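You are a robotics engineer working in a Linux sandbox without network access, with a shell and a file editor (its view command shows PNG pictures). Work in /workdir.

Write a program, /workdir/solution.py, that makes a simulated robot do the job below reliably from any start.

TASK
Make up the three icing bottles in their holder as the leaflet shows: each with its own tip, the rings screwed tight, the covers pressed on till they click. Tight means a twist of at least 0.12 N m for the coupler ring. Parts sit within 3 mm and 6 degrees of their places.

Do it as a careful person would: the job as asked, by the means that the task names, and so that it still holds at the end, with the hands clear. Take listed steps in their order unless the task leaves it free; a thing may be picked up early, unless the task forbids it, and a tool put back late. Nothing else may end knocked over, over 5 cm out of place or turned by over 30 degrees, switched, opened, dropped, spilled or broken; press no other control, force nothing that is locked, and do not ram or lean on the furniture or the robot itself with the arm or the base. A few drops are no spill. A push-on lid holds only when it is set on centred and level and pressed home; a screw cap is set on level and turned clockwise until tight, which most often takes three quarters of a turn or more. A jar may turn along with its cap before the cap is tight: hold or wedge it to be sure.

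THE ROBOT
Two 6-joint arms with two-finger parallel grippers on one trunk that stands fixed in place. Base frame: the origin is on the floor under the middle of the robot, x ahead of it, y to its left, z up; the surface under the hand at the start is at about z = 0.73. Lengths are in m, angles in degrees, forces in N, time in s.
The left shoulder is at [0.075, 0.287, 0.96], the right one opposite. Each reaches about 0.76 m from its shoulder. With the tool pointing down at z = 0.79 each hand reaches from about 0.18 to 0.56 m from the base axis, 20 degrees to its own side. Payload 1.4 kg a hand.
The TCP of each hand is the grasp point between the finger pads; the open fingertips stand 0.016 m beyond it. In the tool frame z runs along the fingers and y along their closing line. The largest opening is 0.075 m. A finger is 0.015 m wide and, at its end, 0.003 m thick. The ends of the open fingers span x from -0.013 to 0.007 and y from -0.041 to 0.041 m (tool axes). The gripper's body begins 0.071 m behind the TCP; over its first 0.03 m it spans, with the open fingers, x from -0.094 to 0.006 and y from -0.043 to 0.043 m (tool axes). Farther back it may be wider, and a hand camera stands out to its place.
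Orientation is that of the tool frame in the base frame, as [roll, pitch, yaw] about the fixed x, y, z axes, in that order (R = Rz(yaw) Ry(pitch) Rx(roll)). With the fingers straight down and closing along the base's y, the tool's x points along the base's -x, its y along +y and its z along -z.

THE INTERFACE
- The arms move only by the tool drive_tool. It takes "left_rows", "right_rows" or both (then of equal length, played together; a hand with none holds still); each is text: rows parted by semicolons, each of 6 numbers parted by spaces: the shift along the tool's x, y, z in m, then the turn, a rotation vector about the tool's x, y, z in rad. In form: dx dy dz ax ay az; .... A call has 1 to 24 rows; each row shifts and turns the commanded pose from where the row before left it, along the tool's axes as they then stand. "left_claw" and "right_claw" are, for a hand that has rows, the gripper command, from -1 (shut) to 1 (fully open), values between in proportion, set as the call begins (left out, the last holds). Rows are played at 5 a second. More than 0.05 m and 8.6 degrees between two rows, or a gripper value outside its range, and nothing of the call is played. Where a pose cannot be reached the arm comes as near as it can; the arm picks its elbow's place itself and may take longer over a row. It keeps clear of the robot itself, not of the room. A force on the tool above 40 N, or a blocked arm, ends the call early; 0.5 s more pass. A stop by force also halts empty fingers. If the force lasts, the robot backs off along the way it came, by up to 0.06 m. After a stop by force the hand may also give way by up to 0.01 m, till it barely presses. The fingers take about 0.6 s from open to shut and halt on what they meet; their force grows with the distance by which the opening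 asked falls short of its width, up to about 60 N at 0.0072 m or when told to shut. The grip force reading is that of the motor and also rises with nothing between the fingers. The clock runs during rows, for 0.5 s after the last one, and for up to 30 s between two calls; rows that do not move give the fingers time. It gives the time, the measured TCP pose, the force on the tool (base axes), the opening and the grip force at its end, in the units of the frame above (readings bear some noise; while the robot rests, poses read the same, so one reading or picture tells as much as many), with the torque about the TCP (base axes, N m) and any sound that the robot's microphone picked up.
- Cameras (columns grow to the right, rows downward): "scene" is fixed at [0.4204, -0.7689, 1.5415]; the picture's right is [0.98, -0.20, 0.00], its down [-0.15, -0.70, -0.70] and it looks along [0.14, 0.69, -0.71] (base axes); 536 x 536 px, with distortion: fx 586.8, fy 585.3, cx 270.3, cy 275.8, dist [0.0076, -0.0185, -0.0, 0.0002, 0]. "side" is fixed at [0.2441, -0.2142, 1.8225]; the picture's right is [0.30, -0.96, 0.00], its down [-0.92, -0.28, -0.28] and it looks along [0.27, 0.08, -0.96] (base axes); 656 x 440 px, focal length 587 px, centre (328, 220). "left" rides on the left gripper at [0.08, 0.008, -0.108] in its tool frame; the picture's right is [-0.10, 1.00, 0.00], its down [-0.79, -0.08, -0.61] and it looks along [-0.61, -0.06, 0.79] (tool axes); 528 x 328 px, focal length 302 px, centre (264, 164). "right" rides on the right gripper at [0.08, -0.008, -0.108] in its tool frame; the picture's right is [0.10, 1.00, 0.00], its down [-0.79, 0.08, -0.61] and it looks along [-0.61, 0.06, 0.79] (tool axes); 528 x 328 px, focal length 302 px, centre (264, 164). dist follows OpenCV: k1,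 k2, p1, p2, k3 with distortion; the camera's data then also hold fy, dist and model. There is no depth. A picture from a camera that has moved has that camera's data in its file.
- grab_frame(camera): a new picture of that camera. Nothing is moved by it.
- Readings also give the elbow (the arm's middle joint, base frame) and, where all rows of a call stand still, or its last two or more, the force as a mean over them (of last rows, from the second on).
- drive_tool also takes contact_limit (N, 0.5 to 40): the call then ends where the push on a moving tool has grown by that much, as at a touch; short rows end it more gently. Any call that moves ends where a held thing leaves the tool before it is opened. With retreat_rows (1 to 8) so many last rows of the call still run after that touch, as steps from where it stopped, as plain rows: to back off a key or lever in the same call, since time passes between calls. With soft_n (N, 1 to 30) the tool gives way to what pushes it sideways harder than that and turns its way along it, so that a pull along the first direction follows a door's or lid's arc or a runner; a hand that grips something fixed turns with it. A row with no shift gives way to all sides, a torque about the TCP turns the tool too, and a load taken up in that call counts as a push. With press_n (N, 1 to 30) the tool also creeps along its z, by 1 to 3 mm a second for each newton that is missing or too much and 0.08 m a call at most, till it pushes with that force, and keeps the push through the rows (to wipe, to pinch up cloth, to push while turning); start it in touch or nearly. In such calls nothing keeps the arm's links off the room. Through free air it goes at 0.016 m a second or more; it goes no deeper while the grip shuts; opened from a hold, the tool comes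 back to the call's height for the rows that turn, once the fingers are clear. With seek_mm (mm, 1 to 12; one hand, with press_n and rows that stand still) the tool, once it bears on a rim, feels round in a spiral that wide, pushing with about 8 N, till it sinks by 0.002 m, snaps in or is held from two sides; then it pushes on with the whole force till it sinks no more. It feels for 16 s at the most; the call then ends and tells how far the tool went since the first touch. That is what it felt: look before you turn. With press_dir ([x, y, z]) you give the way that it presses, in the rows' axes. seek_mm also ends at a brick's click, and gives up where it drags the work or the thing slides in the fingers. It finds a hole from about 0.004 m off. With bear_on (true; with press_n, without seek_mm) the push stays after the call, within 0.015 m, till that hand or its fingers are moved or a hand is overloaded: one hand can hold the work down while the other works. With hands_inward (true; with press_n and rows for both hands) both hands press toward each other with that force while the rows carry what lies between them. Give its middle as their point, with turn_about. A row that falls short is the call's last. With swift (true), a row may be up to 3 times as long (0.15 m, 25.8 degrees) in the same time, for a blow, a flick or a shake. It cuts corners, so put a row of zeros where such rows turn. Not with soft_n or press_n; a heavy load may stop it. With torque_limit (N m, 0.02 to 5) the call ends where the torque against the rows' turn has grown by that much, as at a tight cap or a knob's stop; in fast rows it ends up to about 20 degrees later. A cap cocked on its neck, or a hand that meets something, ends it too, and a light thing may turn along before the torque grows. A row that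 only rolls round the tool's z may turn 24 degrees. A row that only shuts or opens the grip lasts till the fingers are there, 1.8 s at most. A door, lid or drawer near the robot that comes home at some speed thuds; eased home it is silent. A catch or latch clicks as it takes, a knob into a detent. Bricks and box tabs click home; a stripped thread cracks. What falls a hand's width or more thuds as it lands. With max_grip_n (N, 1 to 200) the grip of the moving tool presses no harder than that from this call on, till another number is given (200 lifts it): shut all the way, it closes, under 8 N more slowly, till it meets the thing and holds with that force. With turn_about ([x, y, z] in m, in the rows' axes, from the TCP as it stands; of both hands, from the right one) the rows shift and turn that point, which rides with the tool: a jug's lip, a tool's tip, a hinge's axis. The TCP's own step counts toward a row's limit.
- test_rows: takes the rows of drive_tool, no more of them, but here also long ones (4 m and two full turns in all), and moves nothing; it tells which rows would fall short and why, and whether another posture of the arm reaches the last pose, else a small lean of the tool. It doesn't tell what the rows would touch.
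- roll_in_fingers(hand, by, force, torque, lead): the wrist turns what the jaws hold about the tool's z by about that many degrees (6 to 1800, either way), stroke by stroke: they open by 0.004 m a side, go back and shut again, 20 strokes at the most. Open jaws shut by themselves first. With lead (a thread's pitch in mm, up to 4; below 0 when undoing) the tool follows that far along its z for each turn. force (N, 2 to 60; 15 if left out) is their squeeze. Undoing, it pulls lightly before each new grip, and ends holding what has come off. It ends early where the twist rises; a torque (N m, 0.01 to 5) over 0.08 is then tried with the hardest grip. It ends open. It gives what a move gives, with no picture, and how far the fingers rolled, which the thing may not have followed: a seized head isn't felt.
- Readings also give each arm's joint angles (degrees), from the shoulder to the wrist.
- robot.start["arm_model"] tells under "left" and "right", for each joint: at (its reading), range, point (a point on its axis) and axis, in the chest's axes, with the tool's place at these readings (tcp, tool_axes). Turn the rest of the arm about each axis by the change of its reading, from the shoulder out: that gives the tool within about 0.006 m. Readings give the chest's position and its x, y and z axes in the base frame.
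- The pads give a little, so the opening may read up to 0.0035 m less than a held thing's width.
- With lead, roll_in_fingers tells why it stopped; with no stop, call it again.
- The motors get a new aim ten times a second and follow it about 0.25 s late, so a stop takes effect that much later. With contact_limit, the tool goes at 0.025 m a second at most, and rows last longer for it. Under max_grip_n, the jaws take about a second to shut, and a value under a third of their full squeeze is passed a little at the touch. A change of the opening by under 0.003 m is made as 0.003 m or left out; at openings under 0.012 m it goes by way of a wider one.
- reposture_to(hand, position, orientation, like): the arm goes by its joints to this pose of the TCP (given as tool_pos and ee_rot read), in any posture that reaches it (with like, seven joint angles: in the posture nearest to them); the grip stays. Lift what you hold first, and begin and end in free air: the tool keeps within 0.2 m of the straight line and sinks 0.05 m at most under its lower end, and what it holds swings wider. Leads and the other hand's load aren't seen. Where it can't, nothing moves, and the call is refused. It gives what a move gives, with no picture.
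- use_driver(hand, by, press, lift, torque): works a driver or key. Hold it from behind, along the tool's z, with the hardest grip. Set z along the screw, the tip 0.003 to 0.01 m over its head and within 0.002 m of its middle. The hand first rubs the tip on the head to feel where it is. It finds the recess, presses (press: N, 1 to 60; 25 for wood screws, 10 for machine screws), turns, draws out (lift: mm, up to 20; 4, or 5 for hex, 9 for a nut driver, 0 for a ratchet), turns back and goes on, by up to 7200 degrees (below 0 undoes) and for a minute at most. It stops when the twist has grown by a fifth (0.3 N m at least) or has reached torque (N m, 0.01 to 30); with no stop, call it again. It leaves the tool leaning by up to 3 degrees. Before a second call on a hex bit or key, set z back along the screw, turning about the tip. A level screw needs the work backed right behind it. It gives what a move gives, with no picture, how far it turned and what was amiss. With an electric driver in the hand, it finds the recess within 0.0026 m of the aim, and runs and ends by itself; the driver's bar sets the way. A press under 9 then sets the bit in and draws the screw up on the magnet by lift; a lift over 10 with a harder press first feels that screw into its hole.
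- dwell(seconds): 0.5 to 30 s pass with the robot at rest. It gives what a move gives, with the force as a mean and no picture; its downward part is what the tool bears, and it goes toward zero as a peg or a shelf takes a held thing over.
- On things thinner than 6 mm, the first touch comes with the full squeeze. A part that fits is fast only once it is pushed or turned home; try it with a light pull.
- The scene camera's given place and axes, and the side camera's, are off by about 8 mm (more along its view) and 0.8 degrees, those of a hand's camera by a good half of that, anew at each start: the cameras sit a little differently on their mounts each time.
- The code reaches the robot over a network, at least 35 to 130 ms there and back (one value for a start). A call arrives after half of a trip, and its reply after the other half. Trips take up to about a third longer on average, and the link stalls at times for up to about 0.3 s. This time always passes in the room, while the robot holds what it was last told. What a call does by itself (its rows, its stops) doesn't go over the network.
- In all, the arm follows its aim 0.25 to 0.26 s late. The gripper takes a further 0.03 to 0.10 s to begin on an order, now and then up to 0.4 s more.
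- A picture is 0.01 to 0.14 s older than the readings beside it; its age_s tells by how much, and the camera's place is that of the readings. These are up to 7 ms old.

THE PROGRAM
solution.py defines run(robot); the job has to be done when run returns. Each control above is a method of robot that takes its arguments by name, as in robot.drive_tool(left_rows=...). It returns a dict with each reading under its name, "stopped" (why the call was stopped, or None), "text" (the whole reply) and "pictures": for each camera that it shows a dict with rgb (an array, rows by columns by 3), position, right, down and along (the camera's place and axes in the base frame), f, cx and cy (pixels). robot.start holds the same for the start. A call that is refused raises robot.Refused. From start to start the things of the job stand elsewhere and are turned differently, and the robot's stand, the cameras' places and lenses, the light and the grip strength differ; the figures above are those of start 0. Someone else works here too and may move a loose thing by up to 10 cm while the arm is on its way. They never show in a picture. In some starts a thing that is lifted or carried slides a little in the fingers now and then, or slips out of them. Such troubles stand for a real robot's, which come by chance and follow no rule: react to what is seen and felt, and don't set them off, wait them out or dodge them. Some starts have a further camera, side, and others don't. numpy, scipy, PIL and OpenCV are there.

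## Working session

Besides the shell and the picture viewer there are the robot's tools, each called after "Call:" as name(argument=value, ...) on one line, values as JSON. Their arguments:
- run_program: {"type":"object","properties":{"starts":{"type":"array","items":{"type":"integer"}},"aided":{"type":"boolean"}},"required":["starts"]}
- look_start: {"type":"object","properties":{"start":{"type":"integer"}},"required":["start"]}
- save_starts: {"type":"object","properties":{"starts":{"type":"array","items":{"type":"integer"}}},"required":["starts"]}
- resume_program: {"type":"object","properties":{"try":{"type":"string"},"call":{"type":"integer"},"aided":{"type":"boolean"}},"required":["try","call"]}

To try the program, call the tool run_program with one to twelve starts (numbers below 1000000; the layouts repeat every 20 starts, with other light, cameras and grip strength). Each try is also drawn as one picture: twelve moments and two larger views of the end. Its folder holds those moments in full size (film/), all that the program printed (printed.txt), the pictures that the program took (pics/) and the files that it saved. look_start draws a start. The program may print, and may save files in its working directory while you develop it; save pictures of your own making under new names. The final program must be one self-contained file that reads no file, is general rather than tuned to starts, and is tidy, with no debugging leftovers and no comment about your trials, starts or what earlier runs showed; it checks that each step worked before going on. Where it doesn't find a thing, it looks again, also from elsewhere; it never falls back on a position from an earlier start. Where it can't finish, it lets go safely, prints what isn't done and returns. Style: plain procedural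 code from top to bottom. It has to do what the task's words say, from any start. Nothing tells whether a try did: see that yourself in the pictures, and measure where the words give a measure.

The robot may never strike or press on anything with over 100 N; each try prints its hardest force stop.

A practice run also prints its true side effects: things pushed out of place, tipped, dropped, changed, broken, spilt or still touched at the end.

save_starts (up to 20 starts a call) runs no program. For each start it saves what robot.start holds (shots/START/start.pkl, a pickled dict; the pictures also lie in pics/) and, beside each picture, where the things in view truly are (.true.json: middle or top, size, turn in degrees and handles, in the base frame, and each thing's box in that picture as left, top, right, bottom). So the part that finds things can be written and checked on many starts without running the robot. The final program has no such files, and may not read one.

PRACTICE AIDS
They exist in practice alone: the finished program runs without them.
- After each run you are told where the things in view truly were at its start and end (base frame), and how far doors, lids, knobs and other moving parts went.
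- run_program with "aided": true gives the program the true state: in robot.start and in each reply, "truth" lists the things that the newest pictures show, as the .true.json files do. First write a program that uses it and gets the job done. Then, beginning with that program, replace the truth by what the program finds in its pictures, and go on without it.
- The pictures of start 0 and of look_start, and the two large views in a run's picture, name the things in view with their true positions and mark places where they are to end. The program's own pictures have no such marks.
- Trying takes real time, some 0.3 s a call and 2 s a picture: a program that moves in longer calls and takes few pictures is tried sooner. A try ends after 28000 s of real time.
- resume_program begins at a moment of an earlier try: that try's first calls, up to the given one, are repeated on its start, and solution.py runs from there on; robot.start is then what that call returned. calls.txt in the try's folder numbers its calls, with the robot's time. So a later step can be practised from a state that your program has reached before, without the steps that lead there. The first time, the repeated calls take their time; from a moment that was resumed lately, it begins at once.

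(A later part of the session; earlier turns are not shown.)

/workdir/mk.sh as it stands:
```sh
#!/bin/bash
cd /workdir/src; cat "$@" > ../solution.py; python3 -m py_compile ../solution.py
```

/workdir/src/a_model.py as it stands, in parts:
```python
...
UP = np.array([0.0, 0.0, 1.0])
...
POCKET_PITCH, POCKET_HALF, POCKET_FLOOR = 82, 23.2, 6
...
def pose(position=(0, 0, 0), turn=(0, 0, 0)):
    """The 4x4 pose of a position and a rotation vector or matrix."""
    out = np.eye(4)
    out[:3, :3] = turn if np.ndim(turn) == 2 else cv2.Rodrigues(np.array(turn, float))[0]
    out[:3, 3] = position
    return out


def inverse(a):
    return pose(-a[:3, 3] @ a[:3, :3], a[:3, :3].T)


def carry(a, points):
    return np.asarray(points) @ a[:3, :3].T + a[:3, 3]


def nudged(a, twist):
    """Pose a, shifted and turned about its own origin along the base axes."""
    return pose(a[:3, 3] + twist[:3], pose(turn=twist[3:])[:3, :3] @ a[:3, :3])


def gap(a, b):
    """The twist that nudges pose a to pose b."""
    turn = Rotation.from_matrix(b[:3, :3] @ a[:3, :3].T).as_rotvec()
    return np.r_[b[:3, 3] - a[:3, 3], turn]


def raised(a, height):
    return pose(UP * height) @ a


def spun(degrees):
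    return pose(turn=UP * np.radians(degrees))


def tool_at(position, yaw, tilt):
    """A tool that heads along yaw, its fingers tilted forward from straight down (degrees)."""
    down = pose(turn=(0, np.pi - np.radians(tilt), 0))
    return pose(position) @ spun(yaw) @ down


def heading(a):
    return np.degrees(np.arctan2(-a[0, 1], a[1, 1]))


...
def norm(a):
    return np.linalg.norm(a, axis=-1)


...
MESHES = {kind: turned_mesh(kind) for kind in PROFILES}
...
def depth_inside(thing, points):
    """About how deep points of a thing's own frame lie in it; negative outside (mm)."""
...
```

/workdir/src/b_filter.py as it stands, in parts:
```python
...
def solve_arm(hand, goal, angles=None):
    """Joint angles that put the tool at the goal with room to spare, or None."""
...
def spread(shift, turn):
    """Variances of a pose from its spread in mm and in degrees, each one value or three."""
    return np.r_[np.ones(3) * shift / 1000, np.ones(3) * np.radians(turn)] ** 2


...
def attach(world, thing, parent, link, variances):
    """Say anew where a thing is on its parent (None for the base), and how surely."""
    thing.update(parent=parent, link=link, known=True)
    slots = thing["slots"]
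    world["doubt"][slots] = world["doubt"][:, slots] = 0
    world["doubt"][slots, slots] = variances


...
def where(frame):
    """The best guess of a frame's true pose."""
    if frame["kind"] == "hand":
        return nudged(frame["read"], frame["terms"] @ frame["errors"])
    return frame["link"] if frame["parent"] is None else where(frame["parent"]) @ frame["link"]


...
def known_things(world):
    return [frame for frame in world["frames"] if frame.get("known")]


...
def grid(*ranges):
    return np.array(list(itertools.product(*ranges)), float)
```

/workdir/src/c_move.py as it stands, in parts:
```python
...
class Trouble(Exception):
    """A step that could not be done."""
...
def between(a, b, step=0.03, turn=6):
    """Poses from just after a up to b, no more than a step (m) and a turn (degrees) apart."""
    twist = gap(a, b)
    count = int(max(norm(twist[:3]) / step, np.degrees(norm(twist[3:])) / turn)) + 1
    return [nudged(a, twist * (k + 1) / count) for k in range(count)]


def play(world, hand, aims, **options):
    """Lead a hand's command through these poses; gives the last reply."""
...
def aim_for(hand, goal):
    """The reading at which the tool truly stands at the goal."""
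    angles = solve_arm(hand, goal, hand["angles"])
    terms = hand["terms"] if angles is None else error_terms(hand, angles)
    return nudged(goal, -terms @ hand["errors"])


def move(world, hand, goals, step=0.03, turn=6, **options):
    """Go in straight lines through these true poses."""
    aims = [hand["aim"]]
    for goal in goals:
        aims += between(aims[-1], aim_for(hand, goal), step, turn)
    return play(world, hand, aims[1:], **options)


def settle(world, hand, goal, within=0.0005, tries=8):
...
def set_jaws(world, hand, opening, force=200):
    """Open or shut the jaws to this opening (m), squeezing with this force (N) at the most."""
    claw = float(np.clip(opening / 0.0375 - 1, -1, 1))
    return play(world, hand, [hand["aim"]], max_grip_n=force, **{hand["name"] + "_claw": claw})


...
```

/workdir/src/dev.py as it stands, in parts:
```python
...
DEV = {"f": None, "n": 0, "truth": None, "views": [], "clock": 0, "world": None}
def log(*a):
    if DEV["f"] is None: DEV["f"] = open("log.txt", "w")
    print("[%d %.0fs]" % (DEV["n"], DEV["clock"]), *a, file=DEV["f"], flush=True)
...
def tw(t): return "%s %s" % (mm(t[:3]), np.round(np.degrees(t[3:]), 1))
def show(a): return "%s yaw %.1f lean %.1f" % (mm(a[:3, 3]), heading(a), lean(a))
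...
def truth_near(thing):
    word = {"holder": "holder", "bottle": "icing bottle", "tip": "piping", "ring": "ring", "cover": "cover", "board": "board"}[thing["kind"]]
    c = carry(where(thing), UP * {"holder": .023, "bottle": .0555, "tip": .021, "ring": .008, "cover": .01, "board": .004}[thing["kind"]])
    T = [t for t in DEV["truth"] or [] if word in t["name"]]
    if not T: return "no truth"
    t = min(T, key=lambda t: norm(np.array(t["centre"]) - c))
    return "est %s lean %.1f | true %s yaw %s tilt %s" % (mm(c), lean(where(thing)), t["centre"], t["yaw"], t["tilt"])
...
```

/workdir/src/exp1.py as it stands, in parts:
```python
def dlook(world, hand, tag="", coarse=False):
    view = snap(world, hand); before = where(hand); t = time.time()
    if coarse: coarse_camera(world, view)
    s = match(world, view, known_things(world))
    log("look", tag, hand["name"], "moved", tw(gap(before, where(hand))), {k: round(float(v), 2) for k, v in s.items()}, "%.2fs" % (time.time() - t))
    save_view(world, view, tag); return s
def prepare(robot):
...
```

```bash
cd /workdir; cut -c1-200 runs/006_start0/log.txt | sed 's/  */ /g' | head -80
```

```text
[1 2s] moved t 2.40 pos [496.9 100.6 950. ] lag [ 3.1 -0.6 0. ] [ 0.2 -0.1 0.1] dq [-0.02 0.7 -1.04 0.28 0.21 -0.03] q [25.9 29.3 76.6 45.1 97.7 13.9] [-1.8 0.4 0.7]
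[1 2s] clock: 2.4
left_tool_pos: [0.4969, 0.1006, 0.95]
left_ee_rot: [-179.8, 29.9, 170.0]
left_ft_force: [-1.8, 0.4, 0.7]
left_moment: [-0.01, 0.06, 0.0]
left_width: 0.0751
left_finger_force: 0.1
left_joint angles: [25.9, 29.3, 0.0, 76.6, 45.1, 97.7, 13.9]
left_elbow: [0.1939, 0.235, 1.1899]
right_tool_pos: [0.2439, -0.484, 1.0154]
right_ee_rot: [-179.4, 0.0, 179.8]
right_ft_force: [-0.3, -0.4, 0.9]
right_moment: [0.0, 0.01, 0.02]
right_width: 0.0751
right_finger_force: 0.0
right_joint angles: [-38.6, 4.6, 0.0, 91.7, 83.3, 90.5, -38.5]
right_elbow: [0.0918, -0.3259, 1.2231]
left joints allow a turn about the tool's z of: [130.0, -100.0]
chest position: [-0.0001, 0.0002, 0.9598]
chest axes: [[1.0, 0.0, 0.0], [0.0, 1.0, 0.0], [0.0, 0.0, 1.0]]
[2 4s] dwell t 3.50 pos [496.8 100.6 950.3] lag [ 3.2 -0.6 -0.3] [ 0.2 -0.1 0.1] dq [-0.03 0.73 -1. 0.23 0.2 -0.03] q [25.9 29.3 76.6 45.2 97.7 13.9] [-1.7 0.6 -0.6]
[3 5s] dwell t 4.60 pos [496.8 100.6 950.3] lag [ 3.2 -0.6 -0.3] [ 0.2 -0.1 0.1] dq [-0.03 0.73 -1. 0.23 0.2 -0.03] q [25.9 29.3 76.6 45.2 97.7 13.9] [-0.7 0.2 -0.2]
[4 6s] dwell t 5.60 pos [496.9 100.6 950.3] lag [ 3.1 -0.6 -0.3] [ 0.2 -0.1 -0. ] dq [-0.03 0.7 -0.96 0.2 0.15 -0.12] q [25.9 29.3 76.6 45.2 97.7 13.9] [-0.5 -0.6 -0.9]
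[5 7s] dwell t 6.70 pos [496.9 100.7 950.4] lag [ 3.1 -0.7 -0.4] [ 0.2 -0.1 -0. ] dq [-0.02 0.71 -0.95 0.18 0.16 -0.11] q [25.9 29.3 76.6 45.2 97.7 13.9] [-0.9 -0.7 -0.6]
[6 10s] dwell t 10.30 pos [497.1 100.7 950.4] lag [ 2.9 -0.7 -0.4] [ 0.2 -0.1 -0. ] dq [-0.01 0.66 -0.89 0.16 0.16 -0.1 ] q [25.9 29.3 76.5 45.2 97.7 13.9] [-0.8 0.1 -0.3]
[7 14s] dwell t 13.90 pos [497.2 100.7 950.4] lag [ 2.8 -0.7 -0.4] [ 0.2 -0.1 -0. ] dq [-0. 0.64 -0.85 0.15 0.17 -0.1 ] q [25.9 29.3 76.5 45.2 97.7 13.9] [-0.3 -0.2 -0.1]
[8 15s] zero t 14.70 pos [497.2 100.7 950.5] lag [ 2.8 -0.7 -0.5] [ 0.2 -0.1 -0. ] dq [-0. 0.64 -0.83 0.13 0.17 -0.1 ] q [25.9 29.3 76.5 45.2 97.7 13.9] [-1.2 1.1 0.1]
[9 16s] zero t 15.50 pos [497.2 100.8 950.5] lag [ 2.8 -0.8 -0.5] [ 0.2 -0.1 -0. ] dq [ 0.01 0.65 -0.85 0.14 0.17 -0.09] q [25.9 29.3 76.5 45.2 97.7 13.9] [-1. 0.4 -0.1]
[10 16s] zero t 16.30 pos [497.3 100.8 950.5] lag [ 2.7 -0.8 -0.5] [ 0.2 -0.1 -0. ] dq [ 0.01 0.63 -0.82 0.12 0.18 -0.08] q [25.9 29.3 76.5 45.2 97.7 13.9] [-1.3 -0.5 -0.7]
[11 17s] zero t 17.10 pos [497.3 100.8 950.5] lag [ 2.7 -0.8 -0.5] [ 0.2 -0. 0. ] dq [ 0. 0.73 -0.99 0.3 0.15 -0.08] q [25.9 29.3 76.5 45.2 97.7 13.9] [ 0. -0.1 0.2]
[12 18s] zero t 17.90 pos [497.3 100.8 950.5] lag [ 2.7 -0.8 -0.5] [ 0.2 -0. 0. ] dq [ 0. 0.73 -0.99 0.3 0.15 -0.08] q [25.9 29.3 76.5 45.2 97.7 13.9] [-1.3 0.9 0.5]
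[13 19s] zero t 18.70 pos [497.3 100.8 950.5] lag [ 2.7 -0.8 -0.5] [ 0.2 -0. 0. ] dq [ 0. 0.73 -0.99 0.3 0.15 -0.08] q [25.9 29.3 76.5 45.2 97.7 13.9] [-1.1 0.7 0.6]
[14 20s] step (0, 0, -1) t 19.50 pos [497.4 100.8 950.5] lag [ 2.6 -0.8 -1.5] [ 0.2 -0. 0. ] dq [ 0.01 0.71 -0.74 0.07 0.15 -0.07] q [25.9 29.3 76.5 45.2 97.7 13.9] [-1.2 0.3 -0.7]
[15 20s] step (0, 0, -1) t 20.20 pos [498.5 100.2 949.1] lag [ 1.5 -0.2 -1.1] [ 0.2 -0. 0. ] dq [ 0. 0.4 -0.37 0. 0.15 -0.08] q [25.9 29.5 76.5 44.9 97.7 13.9] [-0.8 0.7 0.4]
[16 21s] step (0, 0, -1) t 21.10 pos [498.9 100.2 949.4] lag [ 1.1 -0.2 -2.4] [0.2 0.1 0. ] dq [ 0.01 0.42 -0.13 -0.15 0.13 -0.06] q [25.9 29.5 76.5 44.8 97.7 13.9] [ 0. -0.1 -1. ]
[17 22s] step (0, 0, -1) t 21.90 pos [499.7 99.9 948.9] lag [ 0.3 0.1 -2.9] [0.3 0.3 0.1] dq [ 0.04 0.43 -0.11 0.03 0.19 -0. ] q [25.9 29.5 76.7 44.4 97.7 13.9] [ 0.2 -0.9 1.2]
[18 23s] step (0, 0, -1) t 22.60 pos [500.2 99.8 948.4] lag [-0.2 0.2 -3.4] [0.3 0.3 0.1] dq [0.05 0.41 0. 0.04 0.17 0.02] q [25.9 29.6 76.7 44.3 97.7 13.9] [0.2 0.4 0.6]
[19 23s] step (0, 0, -1) t 23.40 pos [499.5 99.7 947.1] lag [ 0.5 0.3 -3.1] [0.3 0.3 0.1] dq [ 0. 0.46 -0.1 -0. 0.17 -0.03] q [25.9 29.6 76.9 44.1 97.7 13.9] [-0.8 0.1 0.6]
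[20 24s] step (0, 0, -1) t 24.20 pos [499.7 99.7 946.7] lag [ 0.3 0.3 -3.7] [0.3 0.3 0.1] dq [ 0.02 0.43 0.09 -0.16 0.18 -0.02] q [25.9 29.6 77.1 43.9 97.7 13.9] [0.5 0.9 0.4]
[21 25s] step (0, 0, -1) t 25.00 pos [499. 99.8 944.5] lag [ 1. 0.2 -2.5] [0.2 0.2 0. ] dq [-0.04 0.46 -0.19 -0.04 0.08 -0.09] q [25.9 29.6 77.4 43.7 97.8 13.9] [ 0.6 -0.3 0.9]
[22 26s] step (0, 0, 1) t 25.80 pos [499. 100. 944.7] lag [ 1. 0. -1.7] [0.2 0.2 0. ] dq [-0.01 0.47 -0.39 0.16 0.09 -0.07] q [25.9 29.6 77.4 43.7 97.7 13.9] [-0.3 0.1 0.4]
[23 27s] step (0, 0, 1) t 26.60 pos [499.1 100.1 944.7] lag [ 0.9 -0.1 -0.7] [0.2 0.2 0. ] dq [ 0. 0.44 -0.58 0.37 0.1 -0.05] q [25.9 29.6 77.4 43.7 97.7 13.9] [ 0.3 -0.1 0.7]
[24 27s] step (0, 0, 1) t 27.40 pos [499.6 99.5 945.4] lag [ 0.4 0.5 -0.4] [0.2 0.3 0. ] dq [-0.05 0.36 -0.55 0.52 0.05 -0.08] q [26. 29.6 77.3 43.7 97.8 13.9] [-1.1 0. -1.2]
[25 28s] step (0, 0, 1) t 28.10 pos [499.2 99.9 945.5] lag [0.8 0.1 0.5] [0.2 0.2 0. ] dq [-0.02 0.38 -0.77 0.61 0.09 -0.07] q [25.9 29.6 77.3 43.9 97.7 13.9] [-0.6 1.3 0.2]
[26 29s] step (0, 0, 1) t 29.00 pos [499.5 99.6 947.2] lag [ 0.5 0.4 -0.2] [0.3 0.3 0.1] dq [-0.01 0.42 -0.69 0.63 0.17 -0.04] q [25.9 29.6 76.9 44.1 97.7 13.9] [-0.6 -0.1 0.2]
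[27 30s] step (0, 0, 1) t 29.80 pos [499.2 99.7 947.5] lag [0.8 0.3 0.5] [0.2 0.2 0. ] dq [-0.04 0.36 -0.74 0.6 0.08 -0.09] q [25.9 29.6 76.9 44.2 97.7 13.9] [-1.3 0. -0.4]
[28 30s] step (0, 0, 1) t 30.50 pos [499.1 99.9 948. ] lag [0.9 0.1 1. ] [0.2 0.2 0. ] dq [-0.02 0.4 -0.91 0.74 0.09 -0.07] q [25.9 29.6 76.7 44.4 97.7 13.9] [-0.3 0.5 -1.2]
[29 31s] step (0, 0, 1) t 31.30 pos [500. 99.1 950.8] lag [ 0. 0.9 -0.8] [0.3 0.3 0.1] dq [-0.05 0.35 -0.49 0.59 0.12 -0.07] q [25.9 29.6 76. 44.9 97.8 13.9] [-2.8 0.8 -1.5]
[30 32s] step (1, 0, 0) t 32.10 pos [500.1 99.3 951. ] lag [ 0.9 0.7 -1. ] [0.3 0.3 0.1] dq [-0.08 0.57 -0.78 0.65 0.11 -0.09] q [25.9 29.6 76.1 44.8 97.7 13.9] [-1.4 -0.2 0.6]
[31 33s] step (1, 0, 0) t 32.90 pos [501.7 99.3 951.4] lag [ 0.3 0.7 -1.4] [ 0.3 0.4 -0. ] dq [-0.06 0.53 -0.66 0.66 0.04 -0.15] q [25.8 29.8 75.7 44.9 97.7 13.9] [-1.5 1. -1.3]
[32 34s] step (1, 0, 0) t 33.70 pos [503. 99.6 951.7] lag [ 0. 0.4 -1.7] [ 0.3 0.4 -0. ] dq [-0.01 0.5 -0.55 0.59 0.07 -0.11] q [25.8 30. 75.3 45. 97.7 13.8] [-1.4 0.8 -0.8]
[33 34s] step (1, 0, 0) t 34.50 pos [503.7 98.8 951.7] lag [ 0.3 1.2 -1.7] [ 0.4 0.5 -0. ] dq [-0.13 0.58 -0.7 0.74 -0.02 -0.2 ] q [25.8 30.3 75. 45. 97.7 13.8] [-1.9 0.5 -0.2]
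[34 35s] step (1, 0, 0) t 35.30 pos [505.1 99.1 951.1] lag [-0.1 0.9 -1.1] [ 0.4 0.5 -0. ] dq [-0.07 0.52 -0.75 0.86 0.01 -0.15] q [25.7 30.5 74.7 45.1 97.7 13.8] [-1.3 0.2 0.3]
[35 36s] step (1, 0, 0) t 36.10 pos [506.1 98.8 951.8] lag [-0.1 1.2 -1.8] [0.3 0.6 0. ] dq [-0.13 0.47 -0.52 0.65 -0.06 -0.12] q [25.7 30.8 74.1 45.4 97.8 13.7] [-2.7 2.2 -0.2]
[36 37s] step (1, 0, 0) t 36.90 pos [507.3 98.8 951.9] lag [-0.3 1.2 -1.9] [ 0.3 0.6 -0.1] dq [-0.13 0.42 -0.42 0.59 -0.11 -0.2 ] q [25.6 31.1 73.7 45.5 97.7 13.7] [-0.7 0.6 0.2]
[37 38s] step (1, 0, 0) t 37.70 pos [508.5 99.4 951.6] lag [-0.5 0.6 -1.6] [ 0.3 0.6 -0.1] dq [-0.05 0.44 -0.52 0.68 -0.07 -0.13] q [25.5 31.3 73.4 45.7 97.7 13.6] [-0.8 0.4 0.6]
[38 38s] step (0, 1, 0) t 38.50 pos [508.5 100.3 951.7] lag [-0.5 0.7 -1.7] [ 0.2 0.5 -0.1] dq [-0.09 0.31 -0.25 0.43 -0.16 -0.18] q [25.4 31.3 73.3 45.7 97.7 13.5] [-1.6 0. -1.5]
[39 39s] step (0, 1, 0) t 39.20 pos [509. 101.1 951.8] lag [-1. 0.9 -1.8] [ 0.2 0.5 -0.1] dq [-0.08 0.18 -0.02 0.33 -0.16 -0.18] q [25.3 31.3 73.4 45.7 97.7 13.4] [ 0.7 -0.8 1.1]
[40 40s] step (0, 1, 0) t 40.00 pos [509. 102. 951.3] lag [-1. 1. -1.3] [ 0.2 0.5 -0.1] dq [-0.09 0.16 -0.12 0.43 -0.16 -0.19] q [25.2 31.3 73.5 45.7 97.6 13.3] [ 1.6 -1.8 0.9]
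[41 41s] step (0, 1, 0) t 40.80 pos [508.5 102.7 950.5] lag [-0.5 1.3 -0.5] [ 0.1 0.3 -0.2] dq [-0.17 0.02 -0.01 0.24 -0.25 -0.29] q [25.2 31.3 73.6 45.7 97.7 13.3] [-0.3 -1.4 -0.1]
[42 42s] step (0, 1, 0) t 41.60 pos [508.8 103.7 950.1] lag [-0.8 1.3 -0.1] [-0. 0.3 -0.2] dq [-0.18 -0.07 0.04 0.27 -0.3 -0.21] q [25.1 31.3 73.7 45.7 97.7 13.2] [ 0.3 0.1 -0.4]
[43 42s] step (0, 1, 0) t 42.40 pos [508.3 106.3 948.1] lag [-0.3 -0.3 1.9] [-0.3 -0.1 -0.1] dq [-0.05 -0.22 -0.05 0.1 -0.29 -0.06] q [24.8 31.3 74. 45.7 97.6 13. ] [-0.4 0.5 -0.6]
[44 43s] step (0, 1, 0) t 43.20 pos [508.3 106.5 948.3] lag [-0.3 0.5 1.7] [-0.3 0. -0.2] dq [-0.15 -0.21 -0.05 0.18 -0.37 -0.14] q [24.8 31.2 74. 45.7 97.6 13. ] [-0.8 -0.3 0. ]
[45 44s] step (0, 1, 0) t 44.00 pos [508.5 107.6 947.7] lag [-0.5 0.4 2.3] [-0.3 -0.1 -0.1] dq [-0.12 -0.35 0.05 0.11 -0.33 -0.13] q [24.7 31.2 74.2 45.6 97.6 12.8] [ 1.3 -1.2 -0.1]
[46 45s] moved t 45.40 pos [529.5 37.1 901.4] lag [ 0.5 -2.1 -1.4] [ 0.1 -0. 0.2] dq [ 0.23 0.54 -0.65 0.2 0.3 0.39] q [ 30.9 45.5 61. 45. 100.1 18.1] [-3.6 1.5 -0.5]
[46 45s] clock: 45.4
left_tool_pos: [0.5295, 0.0371, 0.9014]
left_ee_rot: [-179.9, 30.0, 169.8]
left_ft_force: [-3.6, 1.5, -0.5]
left_moment: [-0.01, -0.01, 0.01]
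left_width: 0.0751
left_finger_force: 0.0
left_joint angles: [30.9, 45.5, 0.0, 61.0, 45.0, 100.1, 18.1]
left_elbow: [0.239, 0.193, 1.1449]
right_tool_pos: [0.2439, -0.4839, 1.0153]
right_ee_rot: [-179.4, 0.0, 179.8]
right_ft_force: [0.8, -0.2, 0.0]
right_moment: [-0.02, -0.03, -0.03]
right_width: 0.0751
```

```bash
cd /workdir; python3 -c "
import cv2,numpy as np
ims=[cv2.imread('runs/005_start0/ov/'+n) for n in ('0021_r_cal.jpg','0023_r_cal.jpg')]
cv2.imwrite('w/m.png',np.vstack(ims))"; cat runs/005_start0/printed.txt | tail -5; ls runs/005_start0; sed -n 18,24p runs/005_start0/calls.txt | cut -c1-200
```

```text
calls.txt
film
film.png
log.txt
ov
pics
printed.txt
solution.py
18 20.5 s grab_frame
19 23.0 s drive_tool
20 25.1 s drive_tool
21 25.1 s grab_frame
22 27.3 s drive_tool
23 27.4 s grab_frame
24 29.4 s drive_tool
```

View /workdir/w/m.png

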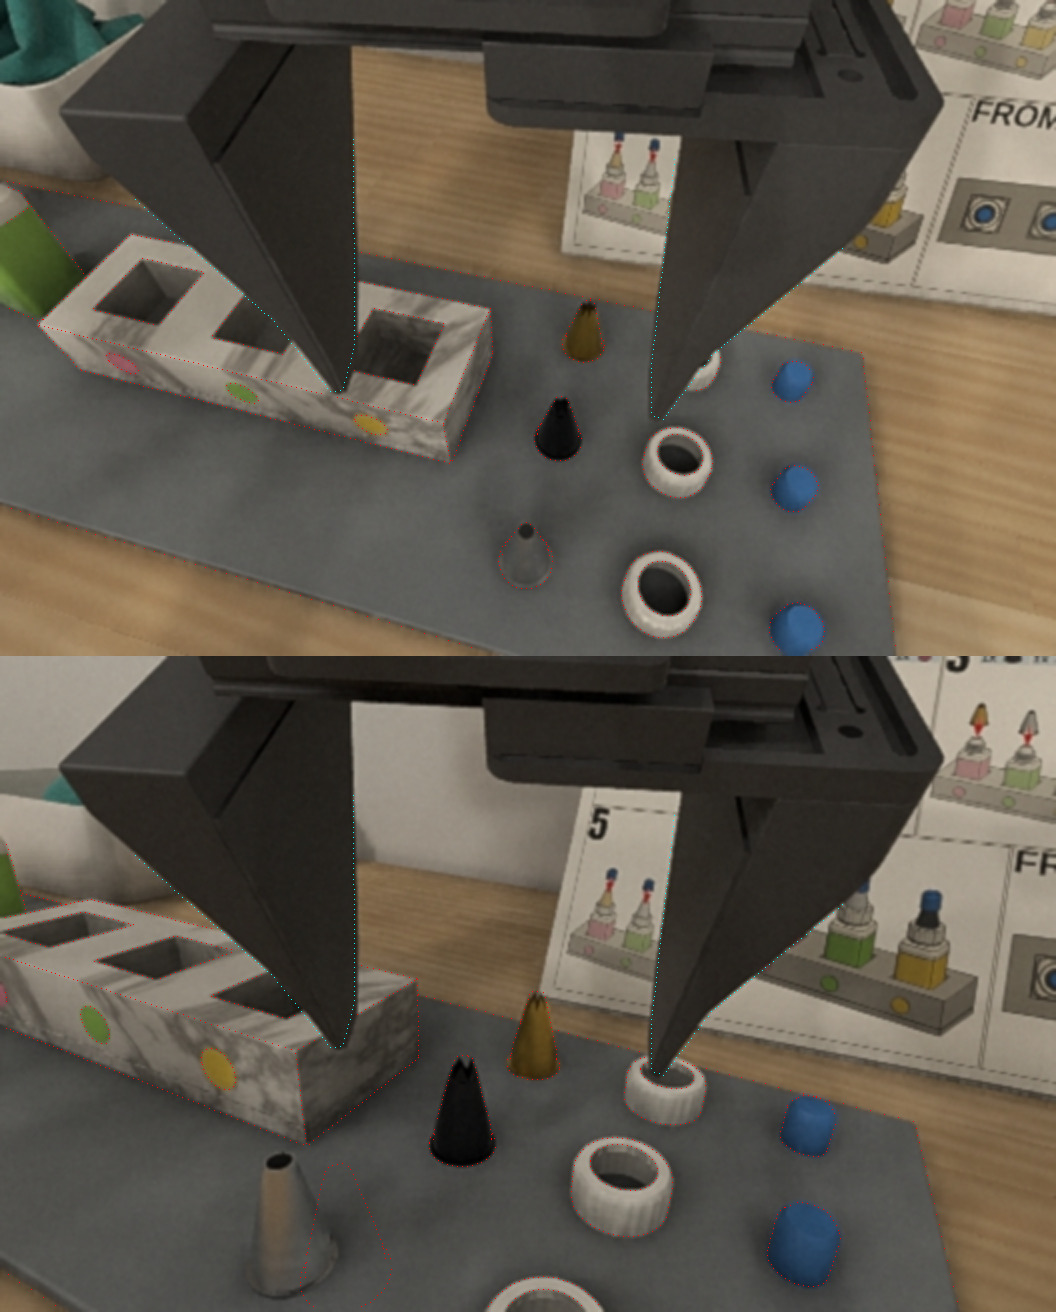

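```bash
cd /workdir; cat > src/d_plan.py <<'EOF'


# ---------------------------------------------------------------- keeping clear

def hand_points(width):
    """Points all over a hand at this opening, in the tool frame (m)."""
    z, share, side, outer = grid(np.linspace(16, -60, 12), (0, 0.3, 0.6, 1), (-1, 1), (0, 1)).T
    thick = np.interp(z, (-60, -43, -11.5, 16), (27, 22, 8, 3))
    fingers = np.c_[6 + share * (0.85 * z - 26), side * (width * 500 + outer * thick), z]
    half = max(45, width * 500 + 27)
    rack = grid(np.linspace(-94, 8, 8), np.linspace(-half, half, 9), (-52, -100))
    camera = grid((20, 45, 68, 86, 104), (-18, 0, 18), (-134, -116, -98))
    wrist = grid((-85, -45, -5), (-40, 0, 40), (-130, -170, -210))
    return np.vstack([fingers, rack, camera, wrist]) / 1000


def clearance(world, points, skip=()):
    """How far these points stay from the table and from the known things (m)."""
    gaps = [points[:, 2].min() - where(world["board"])[2, 3]]
    for thing in known_things(world):
        if thing["parent"] is None and thing["name"] not in skip:
            gaps.append(-depth_inside(thing, carry(inverse(thing["link"]), points) * 1000).max() / 1000)
    return min(gaps)


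def route(world, hand, goal, skip=()):
    """Poses that lead a hand and its load to the goal, as low as is safe, or None."""
    start, points = where(hand), hand_points(hand["width"])
    if hand["held"]:
        load = MESHES[hand["held"]["kind"]][:, ::4].reshape(-1, 3) / 1000
        points = np.r_[points, carry(hand["held"]["link"], load)]
    ends = [clearance(world, carry(at, points), skip) for at in (start, goal)]
    low = min(start[2, 3], goal[2, 3])
    for lift in np.arange(-0.02, 0.25, 0.02):
        way = [raised(at, max(0, low + lift - at[2, 3])) for at in (start, goal)] + [goal]
        angles = hand["angles"]
        for at in itertools.chain(*(between(a, b, 0.012) for a, b in zip([start] + way, way))):
            need = min([0.012] + [end - 0.001 + 0.3 * norm(gap(at, stop)[:2])
                                  for end, stop in zip(ends, (start, goal))])
            if clearance(world, carry(at, points), skip) < need:
                break
            angles = solve_arm(hand, at, angles)
            if angles is None:
                break
        else:
            return way
    return None


def travel(world, hand, goal, skip=(), **options):
    way = route(world, hand, goal, skip)
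    if way is None:
        raise Trouble("no free way for the " + hand["name"] + " hand")
    return move(world, hand, way, **options)


# Where the pads take a thing: (tool z on its axis, height on it, half width) in mm, squeeze in N.
GRIPS = {"bottle": (0, 66, 22, 15), "tip": (14, 9, 13, 6), "ring": (14, 7.5, 19, 12), "cover": (14, 8, 10, 10)}


def grip_pose(thing, at, yaw, tilt):
    depth, height = np.array(GRIPS[thing["kind"]][:2]) / 1000
    return tool_at(carry(at, UP * height), yaw, tilt) @ pose((0.001, 0, -depth))


def watch_pose(point, yaw, tilt, distance):
    """A tool pose whose camera sees the point beyond the fingertips."""
    return tool_at(point, yaw, tilt) @ pose((0.02, 0, -distance))
EOF
python3 - <<'EOF'
import re
s=open('/workdir/src/c_move.py').read()
s=s.replace('''    for goal in goals:
        aims += between(aims[-1], aim_for(hand, goal), step, turn)
''','''    for goal in goals:
        aim = aim_for(hand, goal)
        if len(aims) == 1 or norm(gap(aims[-1], aim)) > 1e-4:
            aims += between(aims[-1], aim, step, turn)
''')
open('/workdir/src/c_move.py','w').write(s)
EOF
cat > src/exp2.py <<'EOF'
def st(world, h, tag, goal=None):
    log(tag, h["name"], "at", show(where(h)), "" if goal is None else "miss " + tw(gap(where(h), goal)), "lag", tw(gap(h["read"], h["aim"])), "F", h["force"], "w %.1f" % (h["width"] * 1000), "g", DEV["reply"].get(h["name"] + "_finger_force"))
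def refind(world, thing):
    word = thing["name"].split()[0] if thing["kind"] in ("bottle", "tip") else thing["kind"]
    T = [t for t in DEV["truth"] if word in t["name"] and {"bottle": "icing", "tip": "piping"}.get(thing["kind"], "") in t["name"]]
    if not T: return
    t = min(T, key=lambda t: norm(np.array(t["centre"][:2]) - where(thing)[:2, 3]))
    if norm(np.array(t["centre"][:2]) - where(thing)[:2, 3]) > 0.004:
        log("refind", thing["name"], t["centre"])
        attach(world, thing, None, pose([*t["centre"][:2], t["foot_top_z"][0]]) @ spun(t["yaw"] + 90), spread((1, 1, .1), (.05, .05, .3)))
        return True
def pick(world, hand, thing, yaw, tilt):
    kind = thing["kind"]; half, force = GRIPS[kind][2:]
    set_jaws(world, hand, min(0.075, (2 * half + 24) / 1000))
    up = 0.06 if kind == "bottle" else 0.045
    for k in range(3):
        travel(world, hand, raised(grip_pose(thing, where(thing), yaw, tilt), up))
        world["robot"].dwell(seconds=1.5)
        dlook(world, hand, "pre")
        if not refind(world, thing): break
    goal = lambda: grip_pose(thing, where(thing), yaw, tilt)
    move(world, hand, [raised(goal(), 0.008)], 0.012); dlook(world, hand, "near"); st(world, hand, "near", goal())
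    move(world, hand, [raised(goal(), 0.002)], 0.004); st(world, hand, "down", goal())
    for k in range(5):
        miss = gap(where(hand), goal())
        if norm(miss[:3]) < 0.0015: break
        play(world, hand, [nudged(hand["aim"], miss * 0.7)]); st(world, hand, "settle", goal())
    set_jaws(world, hand, 0, force); st(world, hand, "shut", goal())
    link = inverse(where(hand)) @ where(thing); link[1, 3] = 0
    attach(world, thing, hand, link, spread(1.5, 2)); hand["held"] = thing
    move(world, hand, [raised(where(hand), 0.015)], 0.008); st(world, hand, "lifted")
    dlook(world, hand, "held"); log(truth_near(thing))
def release(world, hand, extra=0.012):
    thing = hand["held"]; at = where(thing)
    set_jaws(world, hand, hand["width"] + extra); hand["held"] = None
    attach(world, thing, None, at, spread(1.5, 2))
def pocket(world, i):
    return where(world["holder"]) @ pose((0, (1 - i) * POCKET_PITCH / 1000, POCKET_FLOOR / 1000))
EOF
cat > src/run3.py <<'EOF'
def run(robot):
    world, L, R = prepare(robot)
    for name, i, tilt in (("yellow", 2, 35), ("green", 1, 30), ("pink", 0, 25)):
        b = world[name + " bottle"]
        pick(world, L, b, heading(where(b)), tilt)
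        goal = lambda h: raised(pocket(world, i), h) @ inverse(b["link"])
        travel(world, L, goal(0.055)); dlook(world, L, "hover")
        travel(world, R, watch_pose(raised(pocket(world, i), 0.04)[:3, 3], 60, 35, 0.13)); dlook(world, R, "watch")
        move(world, L, [goal(0.045)], 0.005); dlook(world, L, "hover"); dlook(world, R, "watch"); log(truth_near(b))
        for k in range(8):
            miss = gap(where(L), goal(0.043)); st(world, L, "settle", goal(0.043))
            if norm(miss[:2]) < 0.0007 and abs(miss[2]) < 0.002: break
            play(world, L, [nudged(L["aim"], miss * 0.7)])
        for k in range(12):
            miss = gap(where(L), goal(0)); 
            r = play(world, L, [nudged(L["aim"], np.r_[miss[:2] * 0.5, -0.001 * (j + 1), 0, 0, 0]) for j in range(3 if k < 4 else 5)], contact_limit=10); st(world, L, "down", goal(0))
            if r["stopped"]: break
        dlook(world, L, "in"); dlook(world, R, "in"); log(truth_near(b))
        release(world, L); dlook(world, L, "rel"); log(truth_near(b))
        move(world, L, [raised(where(L), 0.06)], 0.015)
        travel(world, R, tool_at((.38, -.25, .95), 30, 30))
EOF
./mk.sh a_model.py b_filter.py c_move.py d_plan.py dev.py exp1.py exp2.py run3.py
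```

```text
(no output)
```

Call:
run_program(starts=[0], aided=true)

```text
start 0: the program crashed; ended at 81 s after 69 calls; force stops 0; side effects: none; picture: runs/007_start0/film.png
truly, at the start (base frame, m): marble bottle holder middle [0.532, 0.035, 0.761], turned -90.0 degrees; pink icing bottle middle [0.582, 0.335, 0.793], turned -84.0 degrees; gold piping tip middle [0.597, -0.15, 0.759], turned -90.0 degrees; green icing bottle middle [0.542, 0.235, 0.793], turned -99.0 degrees; silver piping tip middle [0.447, -0.15, 0.759], turned -90.0 degrees; yellow icing bottle middle [0.472, 0.335, 0.793], turned -76.0 degrees; black piping tip middle [0.522, -0.15, 0.759], turned -90.0 degrees; coupler ring middle [0.447, -0.22, 0.746], turned 180.0 degrees; tip cover middle [0.447, -0.285, 0.748], turned 180.0 degrees; coupler ring middle [0.522, -0.22, 0.746], turned 180.0 degrees; tip cover middle [0.522, -0.285, 0.748], turned 180.0 degrees; coupler ring middle [0.597, -0.22, 0.746], turned 180.0 degrees; tip cover middle [0.597, -0.285, 0.748], turned 180.0 degrees; bottle board middle [0.522, 0.035, 0.734], turned -90.0 degrees
truly, at the end (base frame, m): marble bottle holder middle [0.532, 0.035, 0.761], turned -90.0 degrees; pink icing bottle middle [0.582, 0.335, 0.793], turned -84.0 degrees; gold piping tip middle [0.597, -0.15, 0.759], turned -90.0 degrees; green icing bottle middle [0.542, 0.235, 0.793], turned -99.0 degrees; silver piping tip middle [0.447, -0.15, 0.759], turned -90.0 degrees; yellow icing bottle middle [0.56, -0.046, 0.808], turned -90.0 degrees; black piping tip middle [0.522, -0.15, 0.759], turned -90.0 degrees; coupler ring middle [0.447, -0.22, 0.746], turned 180.0 degrees; tip cover middle [0.447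, -0.285, 0.748], turned 180.0 degrees; coupler ring middle [0.522, -0.22, 0.746], turned 180.0 degrees; tip cover middle [0.522, -0.285, 0.748], turned 180.0 degrees; coupler ring middle [0.597, -0.22, 0.746], turned 180.0 degrees; tip cover middle [0.597, -0.285, 0.748], turned 180.0 degrees; bottle board middle [0.522, 0.035, 0.734], turned -90.0 degrees; icing bottle leaflet middle [0.801, -0.315, 0.863], turned -85.0 degrees
Traceback (most recent call last):
  File "solution.py", line 780, in run
    pick(world, L, b, heading(where(b)), tilt)
    ~~~~^^^^^^^^^^^^^^^^^^^^^^^^^^^^^^^^^^^^^^
  File "solution.py", line 754, in pick
    travel(world, hand, raised(grip_pose(thing, where(thing), yaw, tilt), up))
    ~~~~~~^^^^^^^^^^^^^^^^^^^^^^^^^^^^^^^^^^^^^^^^^^^^^^^^^^^^^^^^^^^^^^^^^^^^
  File "solution.py", line 639, in travel
    raise Trouble("no free way for the " + hand["name"] + " hand")
<run_path>.Trouble: no free way for the left hand
```

```bash
cd /workdir; cut -c1-260 runs/007_start0/log.txt | sed 's/  */ /g' | tail -n +9; ls runs/007_start0/ov
```

```text
[28 34s] look pre left moved [-3. 0.3 3.2] [-0.3 -0. -0.2] {'holder': 0.61, 'board': 0.78, 'pink bottle': 0.56, 'green bottle': 0.65, 'yellow bottle': 0.74} 0.13s
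[30 36s] look near left moved [-0.8 1.6 0.7] [-0.1 0.1 0.2] {'board': 0.81, 'pink bottle': 0.62, 'green bottle': 0.64, 'yellow bottle': 0.78} 0.12s
[30 36s] near left at [471.8 335. 814.8] yaw 13.7 lean 144.7 miss [ -0.8 0.4 -11.4] [0.1 0.4 0.3] lag [-1.1 2.2 -3.3] [0. 0.4 0.5] F [ 0.8 -0.3 0.8] w 67.6 g None
[31 38s] down left at [472. 334.7 809. ] yaw 13.8 lean 144.7 miss [-1. 0.7 -5.6] [0.1 0.3 0.2] lag [-0.7 0.7 -3.7] [0.1 0.3 0.2] F [-0.3 0.1 1.1] w 67.6 g 0.1
[32 38s] settle left at [471.4 335.3 804.4] yaw 13.9 lean 145.0 miss [-0.3 0.1 -1. ] [0.1 0. 0.1] lag [-0.7 0.6 -3.1] [0.2 0.2 0.2] F [-0.5 -0.1 0. ] w 67.6 g 0.1
[33 41s] shut left at [471.1 335.7 802.8] yaw 14.0 lean 144.8 miss [-0.1 -0.3 0.6] [-0.2 0.1 -0. ] lag [-0.5 0.1 -1.5] [-0.1 0.4 0.1] F [ 0.4 -0.9 0.3] w 42.9 g 12.7
[34 42s] lifted left at [462.6 335.2 807. ] yaw 14.0 lean 147.0 lag [ 9.2 0.5 10.5] [ 0.1 -2.2 0. ] F [ 0.4 -0.1 -1.9] w 42.9 g 12.4
[35 42s] look held left moved [-0.8 -0.7 -1.1] [-0. 0. -0.1] {'holder': 0.46, 'board': 0.83, 'green bottle': 0.63, 'yellow bottle': 0.83} 0.12s
[35 42s] est [464.1 335.7 796.6] lean 2.2 | true [0.463, 0.334, 0.798] yaw -76.0 tilt 2
[37 46s] look hover left moved [ 0.7 0.5 -0.8] [ 0.3 -0.1 -0.2] {'holder': 0.15, 'board': 0.29, 'yellow bottle': 0.75, 'gold tip': 0.12, 'black tip': 0.08, 'ring 3': 0.15} 0.14s
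[39 50s] look watch right moved [2.5 1.7 0.2] [-0.7 -0.5 -0.2] {'holder': 0.37, 'board': 0.7, 'pink bottle': 0.56, 'green bottle': 0.4, 'yellow bottle': 0.12, 'gold tip': 0.26} 0.14s
[40 51s] REPLY drive_tool None ['left hand out of reach, approached as far as the arm can: row 2 (row 2: the arm would meet the other arm; short by 0.004 m and 0.0 degrees)']
[41 51s] look hover left moved [-0.3 0.2 -0.4] [0.1 0. 0. ] {'holder': 0.12, 'board': 0.14, 'yellow bottle': 0.74, 'gold tip': 0.12, 'black tip': 0.07, 'ring 3': 0.35} 0.14s
[42 51s] look watch right moved [0.2 0.1 0.1] [-0.1 0. 0. ] {'holder': 0.37, 'board': 0.71, 'pink bottle': 0.38, 'green bottle': 0.38, 'yellow bottle': 0.24, 'gold tip': 0.27} 0.14s
[42 51s] est [531.1 -43.8 839.9] lean 1.2 | true [0.524, -0.046, 0.84] yaw -90.0 tilt 2
[42 51s] settle left at [528.5 -43.4 849.8] yaw -0.4 lean 145.8 miss [ 0.7 -3.1 2.5] [-0.7 -1. 0.2] lag [ 1.1 -3.1 3.8] [-0.7 -0.9 0.2] F [-5.5 4.2 -2.3] w 42.9 g None
[43 52s] settle left at [528.3 -43.5 850.7] yaw -0.1 lean 145.5 miss [ 0.9 -3. 1.7] [-0.5 -0.7 -0.1] lag [ 1.7 -5.1 4.8] [-1. -1.3 0.1] F [-1.7 2.1 -2.7] w 42.9 g 12.5
[44 53s] settle left at [528.3 -43.5 850.9] yaw -0.1 lean 145.5 miss [ 0.9 -3. 1.5] [-0.5 -0.7 -0.1] lag [ 2.4 -7.2 5.8] [-1.3 -1.8 -0. ] F [ 0.5 2.8 -1.1] w 42.9 g 12.2
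[45 54s] settle left at [528.3 -43.5 850.9] yaw -0.1 lean 145.5 miss [ 0.9 -3. 1.5] [-0.5 -0.7 -0.1] lag [ 3. -9.3 6.8] [-1.6 -2.3 -0.1] F [ 0.3 0.8 -0.5] w 42.9 g 12.6
[46 55s] settle left at [528.3 -43.5 850.9] yaw -0.1 lean 145.5 miss [ 0.9 -3. 1.5] [-0.5 -0.7 -0.1] lag [ 3.6 -11.5 7.9] [-1.9 -2.8 -0.2] F [-0.1 1.8 -1.7] w 42.9 g 12.4
[47 55s] settle left at [528.4 -43.5 850.9] yaw -0.1 lean 145.5 miss [ 0.8 -3. 1.5] [-0.5 -0.7 -0.1] lag [ 4.1 -13.6 8.9] [-2.3 -3.3 -0.3] F [ 0.3 0.4 -1.2] w 42.9 g 12.7
[48 56s] settle left at [528.4 -43.5 850.9] yaw -0.1 lean 145.5 miss [ 0.8 -3. 1.5] [-0.5 -0.7 -0.1] lag [ 4.7 -15.7 9.9] [-2.6 -3.9 -0.3] F [-1. 2.6 -1.5] w 42.9 g 12.8
[49 57s] settle left at [528.4 -43.5 850.9] yaw -0.1 lean 145.5 miss [ 0.8 -3. 1.5] [-0.5 -0.7 -0.1] lag [ 5.2 -17.8 11. ] [-2.9 -4.4 -0.4] F [-1. 1.6 -2.1] w 42.9 g 12.4
[51 59s] down left at [528.4 -43.4 850.9] yaw -0.1 lean 145.5 miss [ 0.8 -3.1 -41.5] [-0.5 -0.7 -0.1] lag [ 6.1 -21.6 9. ] [-3.2 -4.9 -0.5] F [-0.8 2. -1.4] w 42.9 g 13.1
[52 60s] down left at [528.4 -43.4 850.9] yaw -0.1 lean 145.5 miss [ 0.8 -3.1 -41.5] [-0.5 -0.7 -0.1] lag [ 6.5 -23.1 6. ] [-3.2 -4.9 -0.5] F [-0.6 1.2 -1.5] w 42.9 g 12.3
[53 61s] down left at [528.4 -43.4 850.9] yaw -0.1 lean 145.5 miss [ 0.8 -3.1 -41.5] [-0.5 -0.7 -0.1] lag [ 6.9 -24.7 3. ] [-3.2 -4.9 -0.5] F [-0.3 1.4 -2.4] w 42.9 g 12.3
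[54 62s] down left at [528.4 -43.4 850.9] yaw -0.1 lean 145.5 miss [ 0.8 -3.1 -41.5] [-0.5 -0.7 -0.1] lag [ 7.3 -26.2 0. ] [-3.2 -4.9 -0.5] F [ 0.7 0.2 -1.4] w 42.9 g 12.3
[55 64s] down left at [528.5 -43.3 850.9] yaw 0.0 lean 145.5 miss [ 0.7 -3.2 -41.5] [-0.5 -0.7 -0.2] lag [ 7.6 -27.9 -5. ] [-3.2 -4.9 -0.6] F [ 0.2 0.6 -1.8] w 42.9 g 12.6
[56 66s] down left at [528.5 -43.3 850.9] yaw 0.0 lean 145.5 miss [ 0.7 -3.2 -41.5] [-0.5 -0.7 -0.2] lag [ 8. -29.5 -10. ] [-3.2 -4.9 -0.6] F [ 0.4 0.4 -1.6] w 42.9 g 12.6
[57 67s] down left at [528.5 -43.3 850.9] yaw 0.1 lean 145.5 miss [ 0.7 -3.2 -41.5] [-0.5 -0.7 -0.3] lag [ 8.3 -31.1 -15. ] [-3.3 -4.9 -0.7] F [-0.7 0.1 -0.9] w 42.9 g 12.5
[58 69s] down left at [528.5 -43.3 850.9] yaw 0.1 lean 145.5 miss [ 0.7 -3.2 -41.5] [-0.5 -0.7 -0.3] lag [ 8.6 -32.7 -20. ] [-3.3 -4.9 -0.7] F [ 0.1 1. -0.8] w 42.9 g 12.8
[59 70s] down left at [528.5 -43.2 850.9] yaw 0.1 lean 145.5 miss [ 0.7 -3.3 -41.5] [-0.5 -0.7 -0.3] lag [ 9. -34.5 -25. ] [-3.3 -4.9 -0.7] F [ 0.5 1.1 -1.5] w 42.9 g 12.5
[60 72s] down left at [528.5 -43.2 850.9] yaw 0.1 lean 145.5 miss [ 0.7 -3.3 -41.5] [-0.5 -0.7 -0.3] lag [ 9.3 -36.1 -30. ] [-3.3 -4.9 -0.7] F [-0.9 1.2 -1.8] w 42.9 g 12.1
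[61 74s] down left at [528.6 -43.2 850.9] yaw 0.1 lean 145.5 miss [ 0.6 -3.3 -41.5] [-0.5 -0.7 -0.3] lag [ 9.6 -37.8 -35. ] [-3.3 -4.9 -0.7] F [ 0.1 2.4 -1.6] w 42.9 g 12.7
[62 75s] down left at [528.6 -43.1 850.9] yaw 0.1 lean 145.5 miss [ 0.6 -3.4 -41.5] [-0.5 -0.7 -0.3] lag [ 9.9 -39.6 -40. ] [-3.3 -4.9 -0.7] F [-0.7 0.5 -2. ] w 42.9 g 12.7
[63 75s] look in left moved [-0.1 -0. -0.1] [ 0. 0. -0.] {'holder': 0.05, 'board': 0.14, 'yellow bottle': 0.74, 'gold tip': 0.12, 'black tip': 0.09, 'ring 3': 0.35} 0.14s
[64 75s] look in right moved [-0. 0.1 0.1] [-0.1 0.1 0. ] {'holder': 0.38, 'board': 0.75, 'pink bottle': 0.4, 'green bottle': 0.5, 'yellow bottle': 0.15, 'gold tip': 0.32} 0.15s
[64 75s] est [531.1 -43.8 840.9] lean 0.9 | true [0.524, -0.046, 0.84] yaw -90.0 tilt 2
[66 77s] look rel left moved [-0.1 -0. -0.2] [ 0. 0. -0.] {'holder': 0.05, 'board': 0.09, 'yellow bottle': 0.32, 'gold tip': 0.15, 'black tip': 0.07, 'ring 3': 0.35} 0.14s
[66 77s] est [531.6 -42.3 841.9] lean 1.5 | true [0.56, -0.046, 0.808] yaw -90.0 tilt 75
[67 78s] REPLY drive_tool None ["left hand out of reach, approached as far as the arm can: row 3 (row 3: the arm can't take that pose from this posture; short by 0.007 m and 0.0 degrees)"]
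0016_l_cal.jpg
0018_l_cal.jpg
0021_r_cal.jpg
0023_r_cal.jpg
0028_l_pre.jpg
0030_l_near.jpg
0035_l_held.jpg
0037_l_hover.jpg
0039_r_watch.jpg
0041_l_hover.jpg
0042_r_watch.jpg
0063_l_in.jpg
0064_r_in.jpg
0066_l_rel.jpg
```

```bash
cd /workdir; cat > w/cat.py <<'EOF'
import sys,cv2,numpy as np,glob
# usage: cat.py run cols scale prefix...
d=glob.glob('/workdir/runs/%s*'%sys.argv[1])[0]; cols=int(sys.argv[2]); s=float(sys.argv[3])
ims=[]
for p in sys.argv[4:]:
    f=sorted(glob.glob('%s/ov/%04d*'%(d,int(p))))[0]; im=cv2.imread(f); im=cv2.resize(im,None,fx=s,fy=s,interpolation=cv2.INTER_AREA)
    cv2.putText(im,f.split('/')[-1][:-4],(4,14),0,.5,(0,255,0),1); ims.append(im)
while len(ims)%cols: ims.append(ims[0]*0)
cv2.imwrite('/workdir/w/m.png',np.vstack([np.hstack(ims[i:i+cols]) for i in range(0,len(ims),cols)]))
EOF
python3 w/cat.py 007 2 0.75 30 35 37 39
```

```text
(no output)
```

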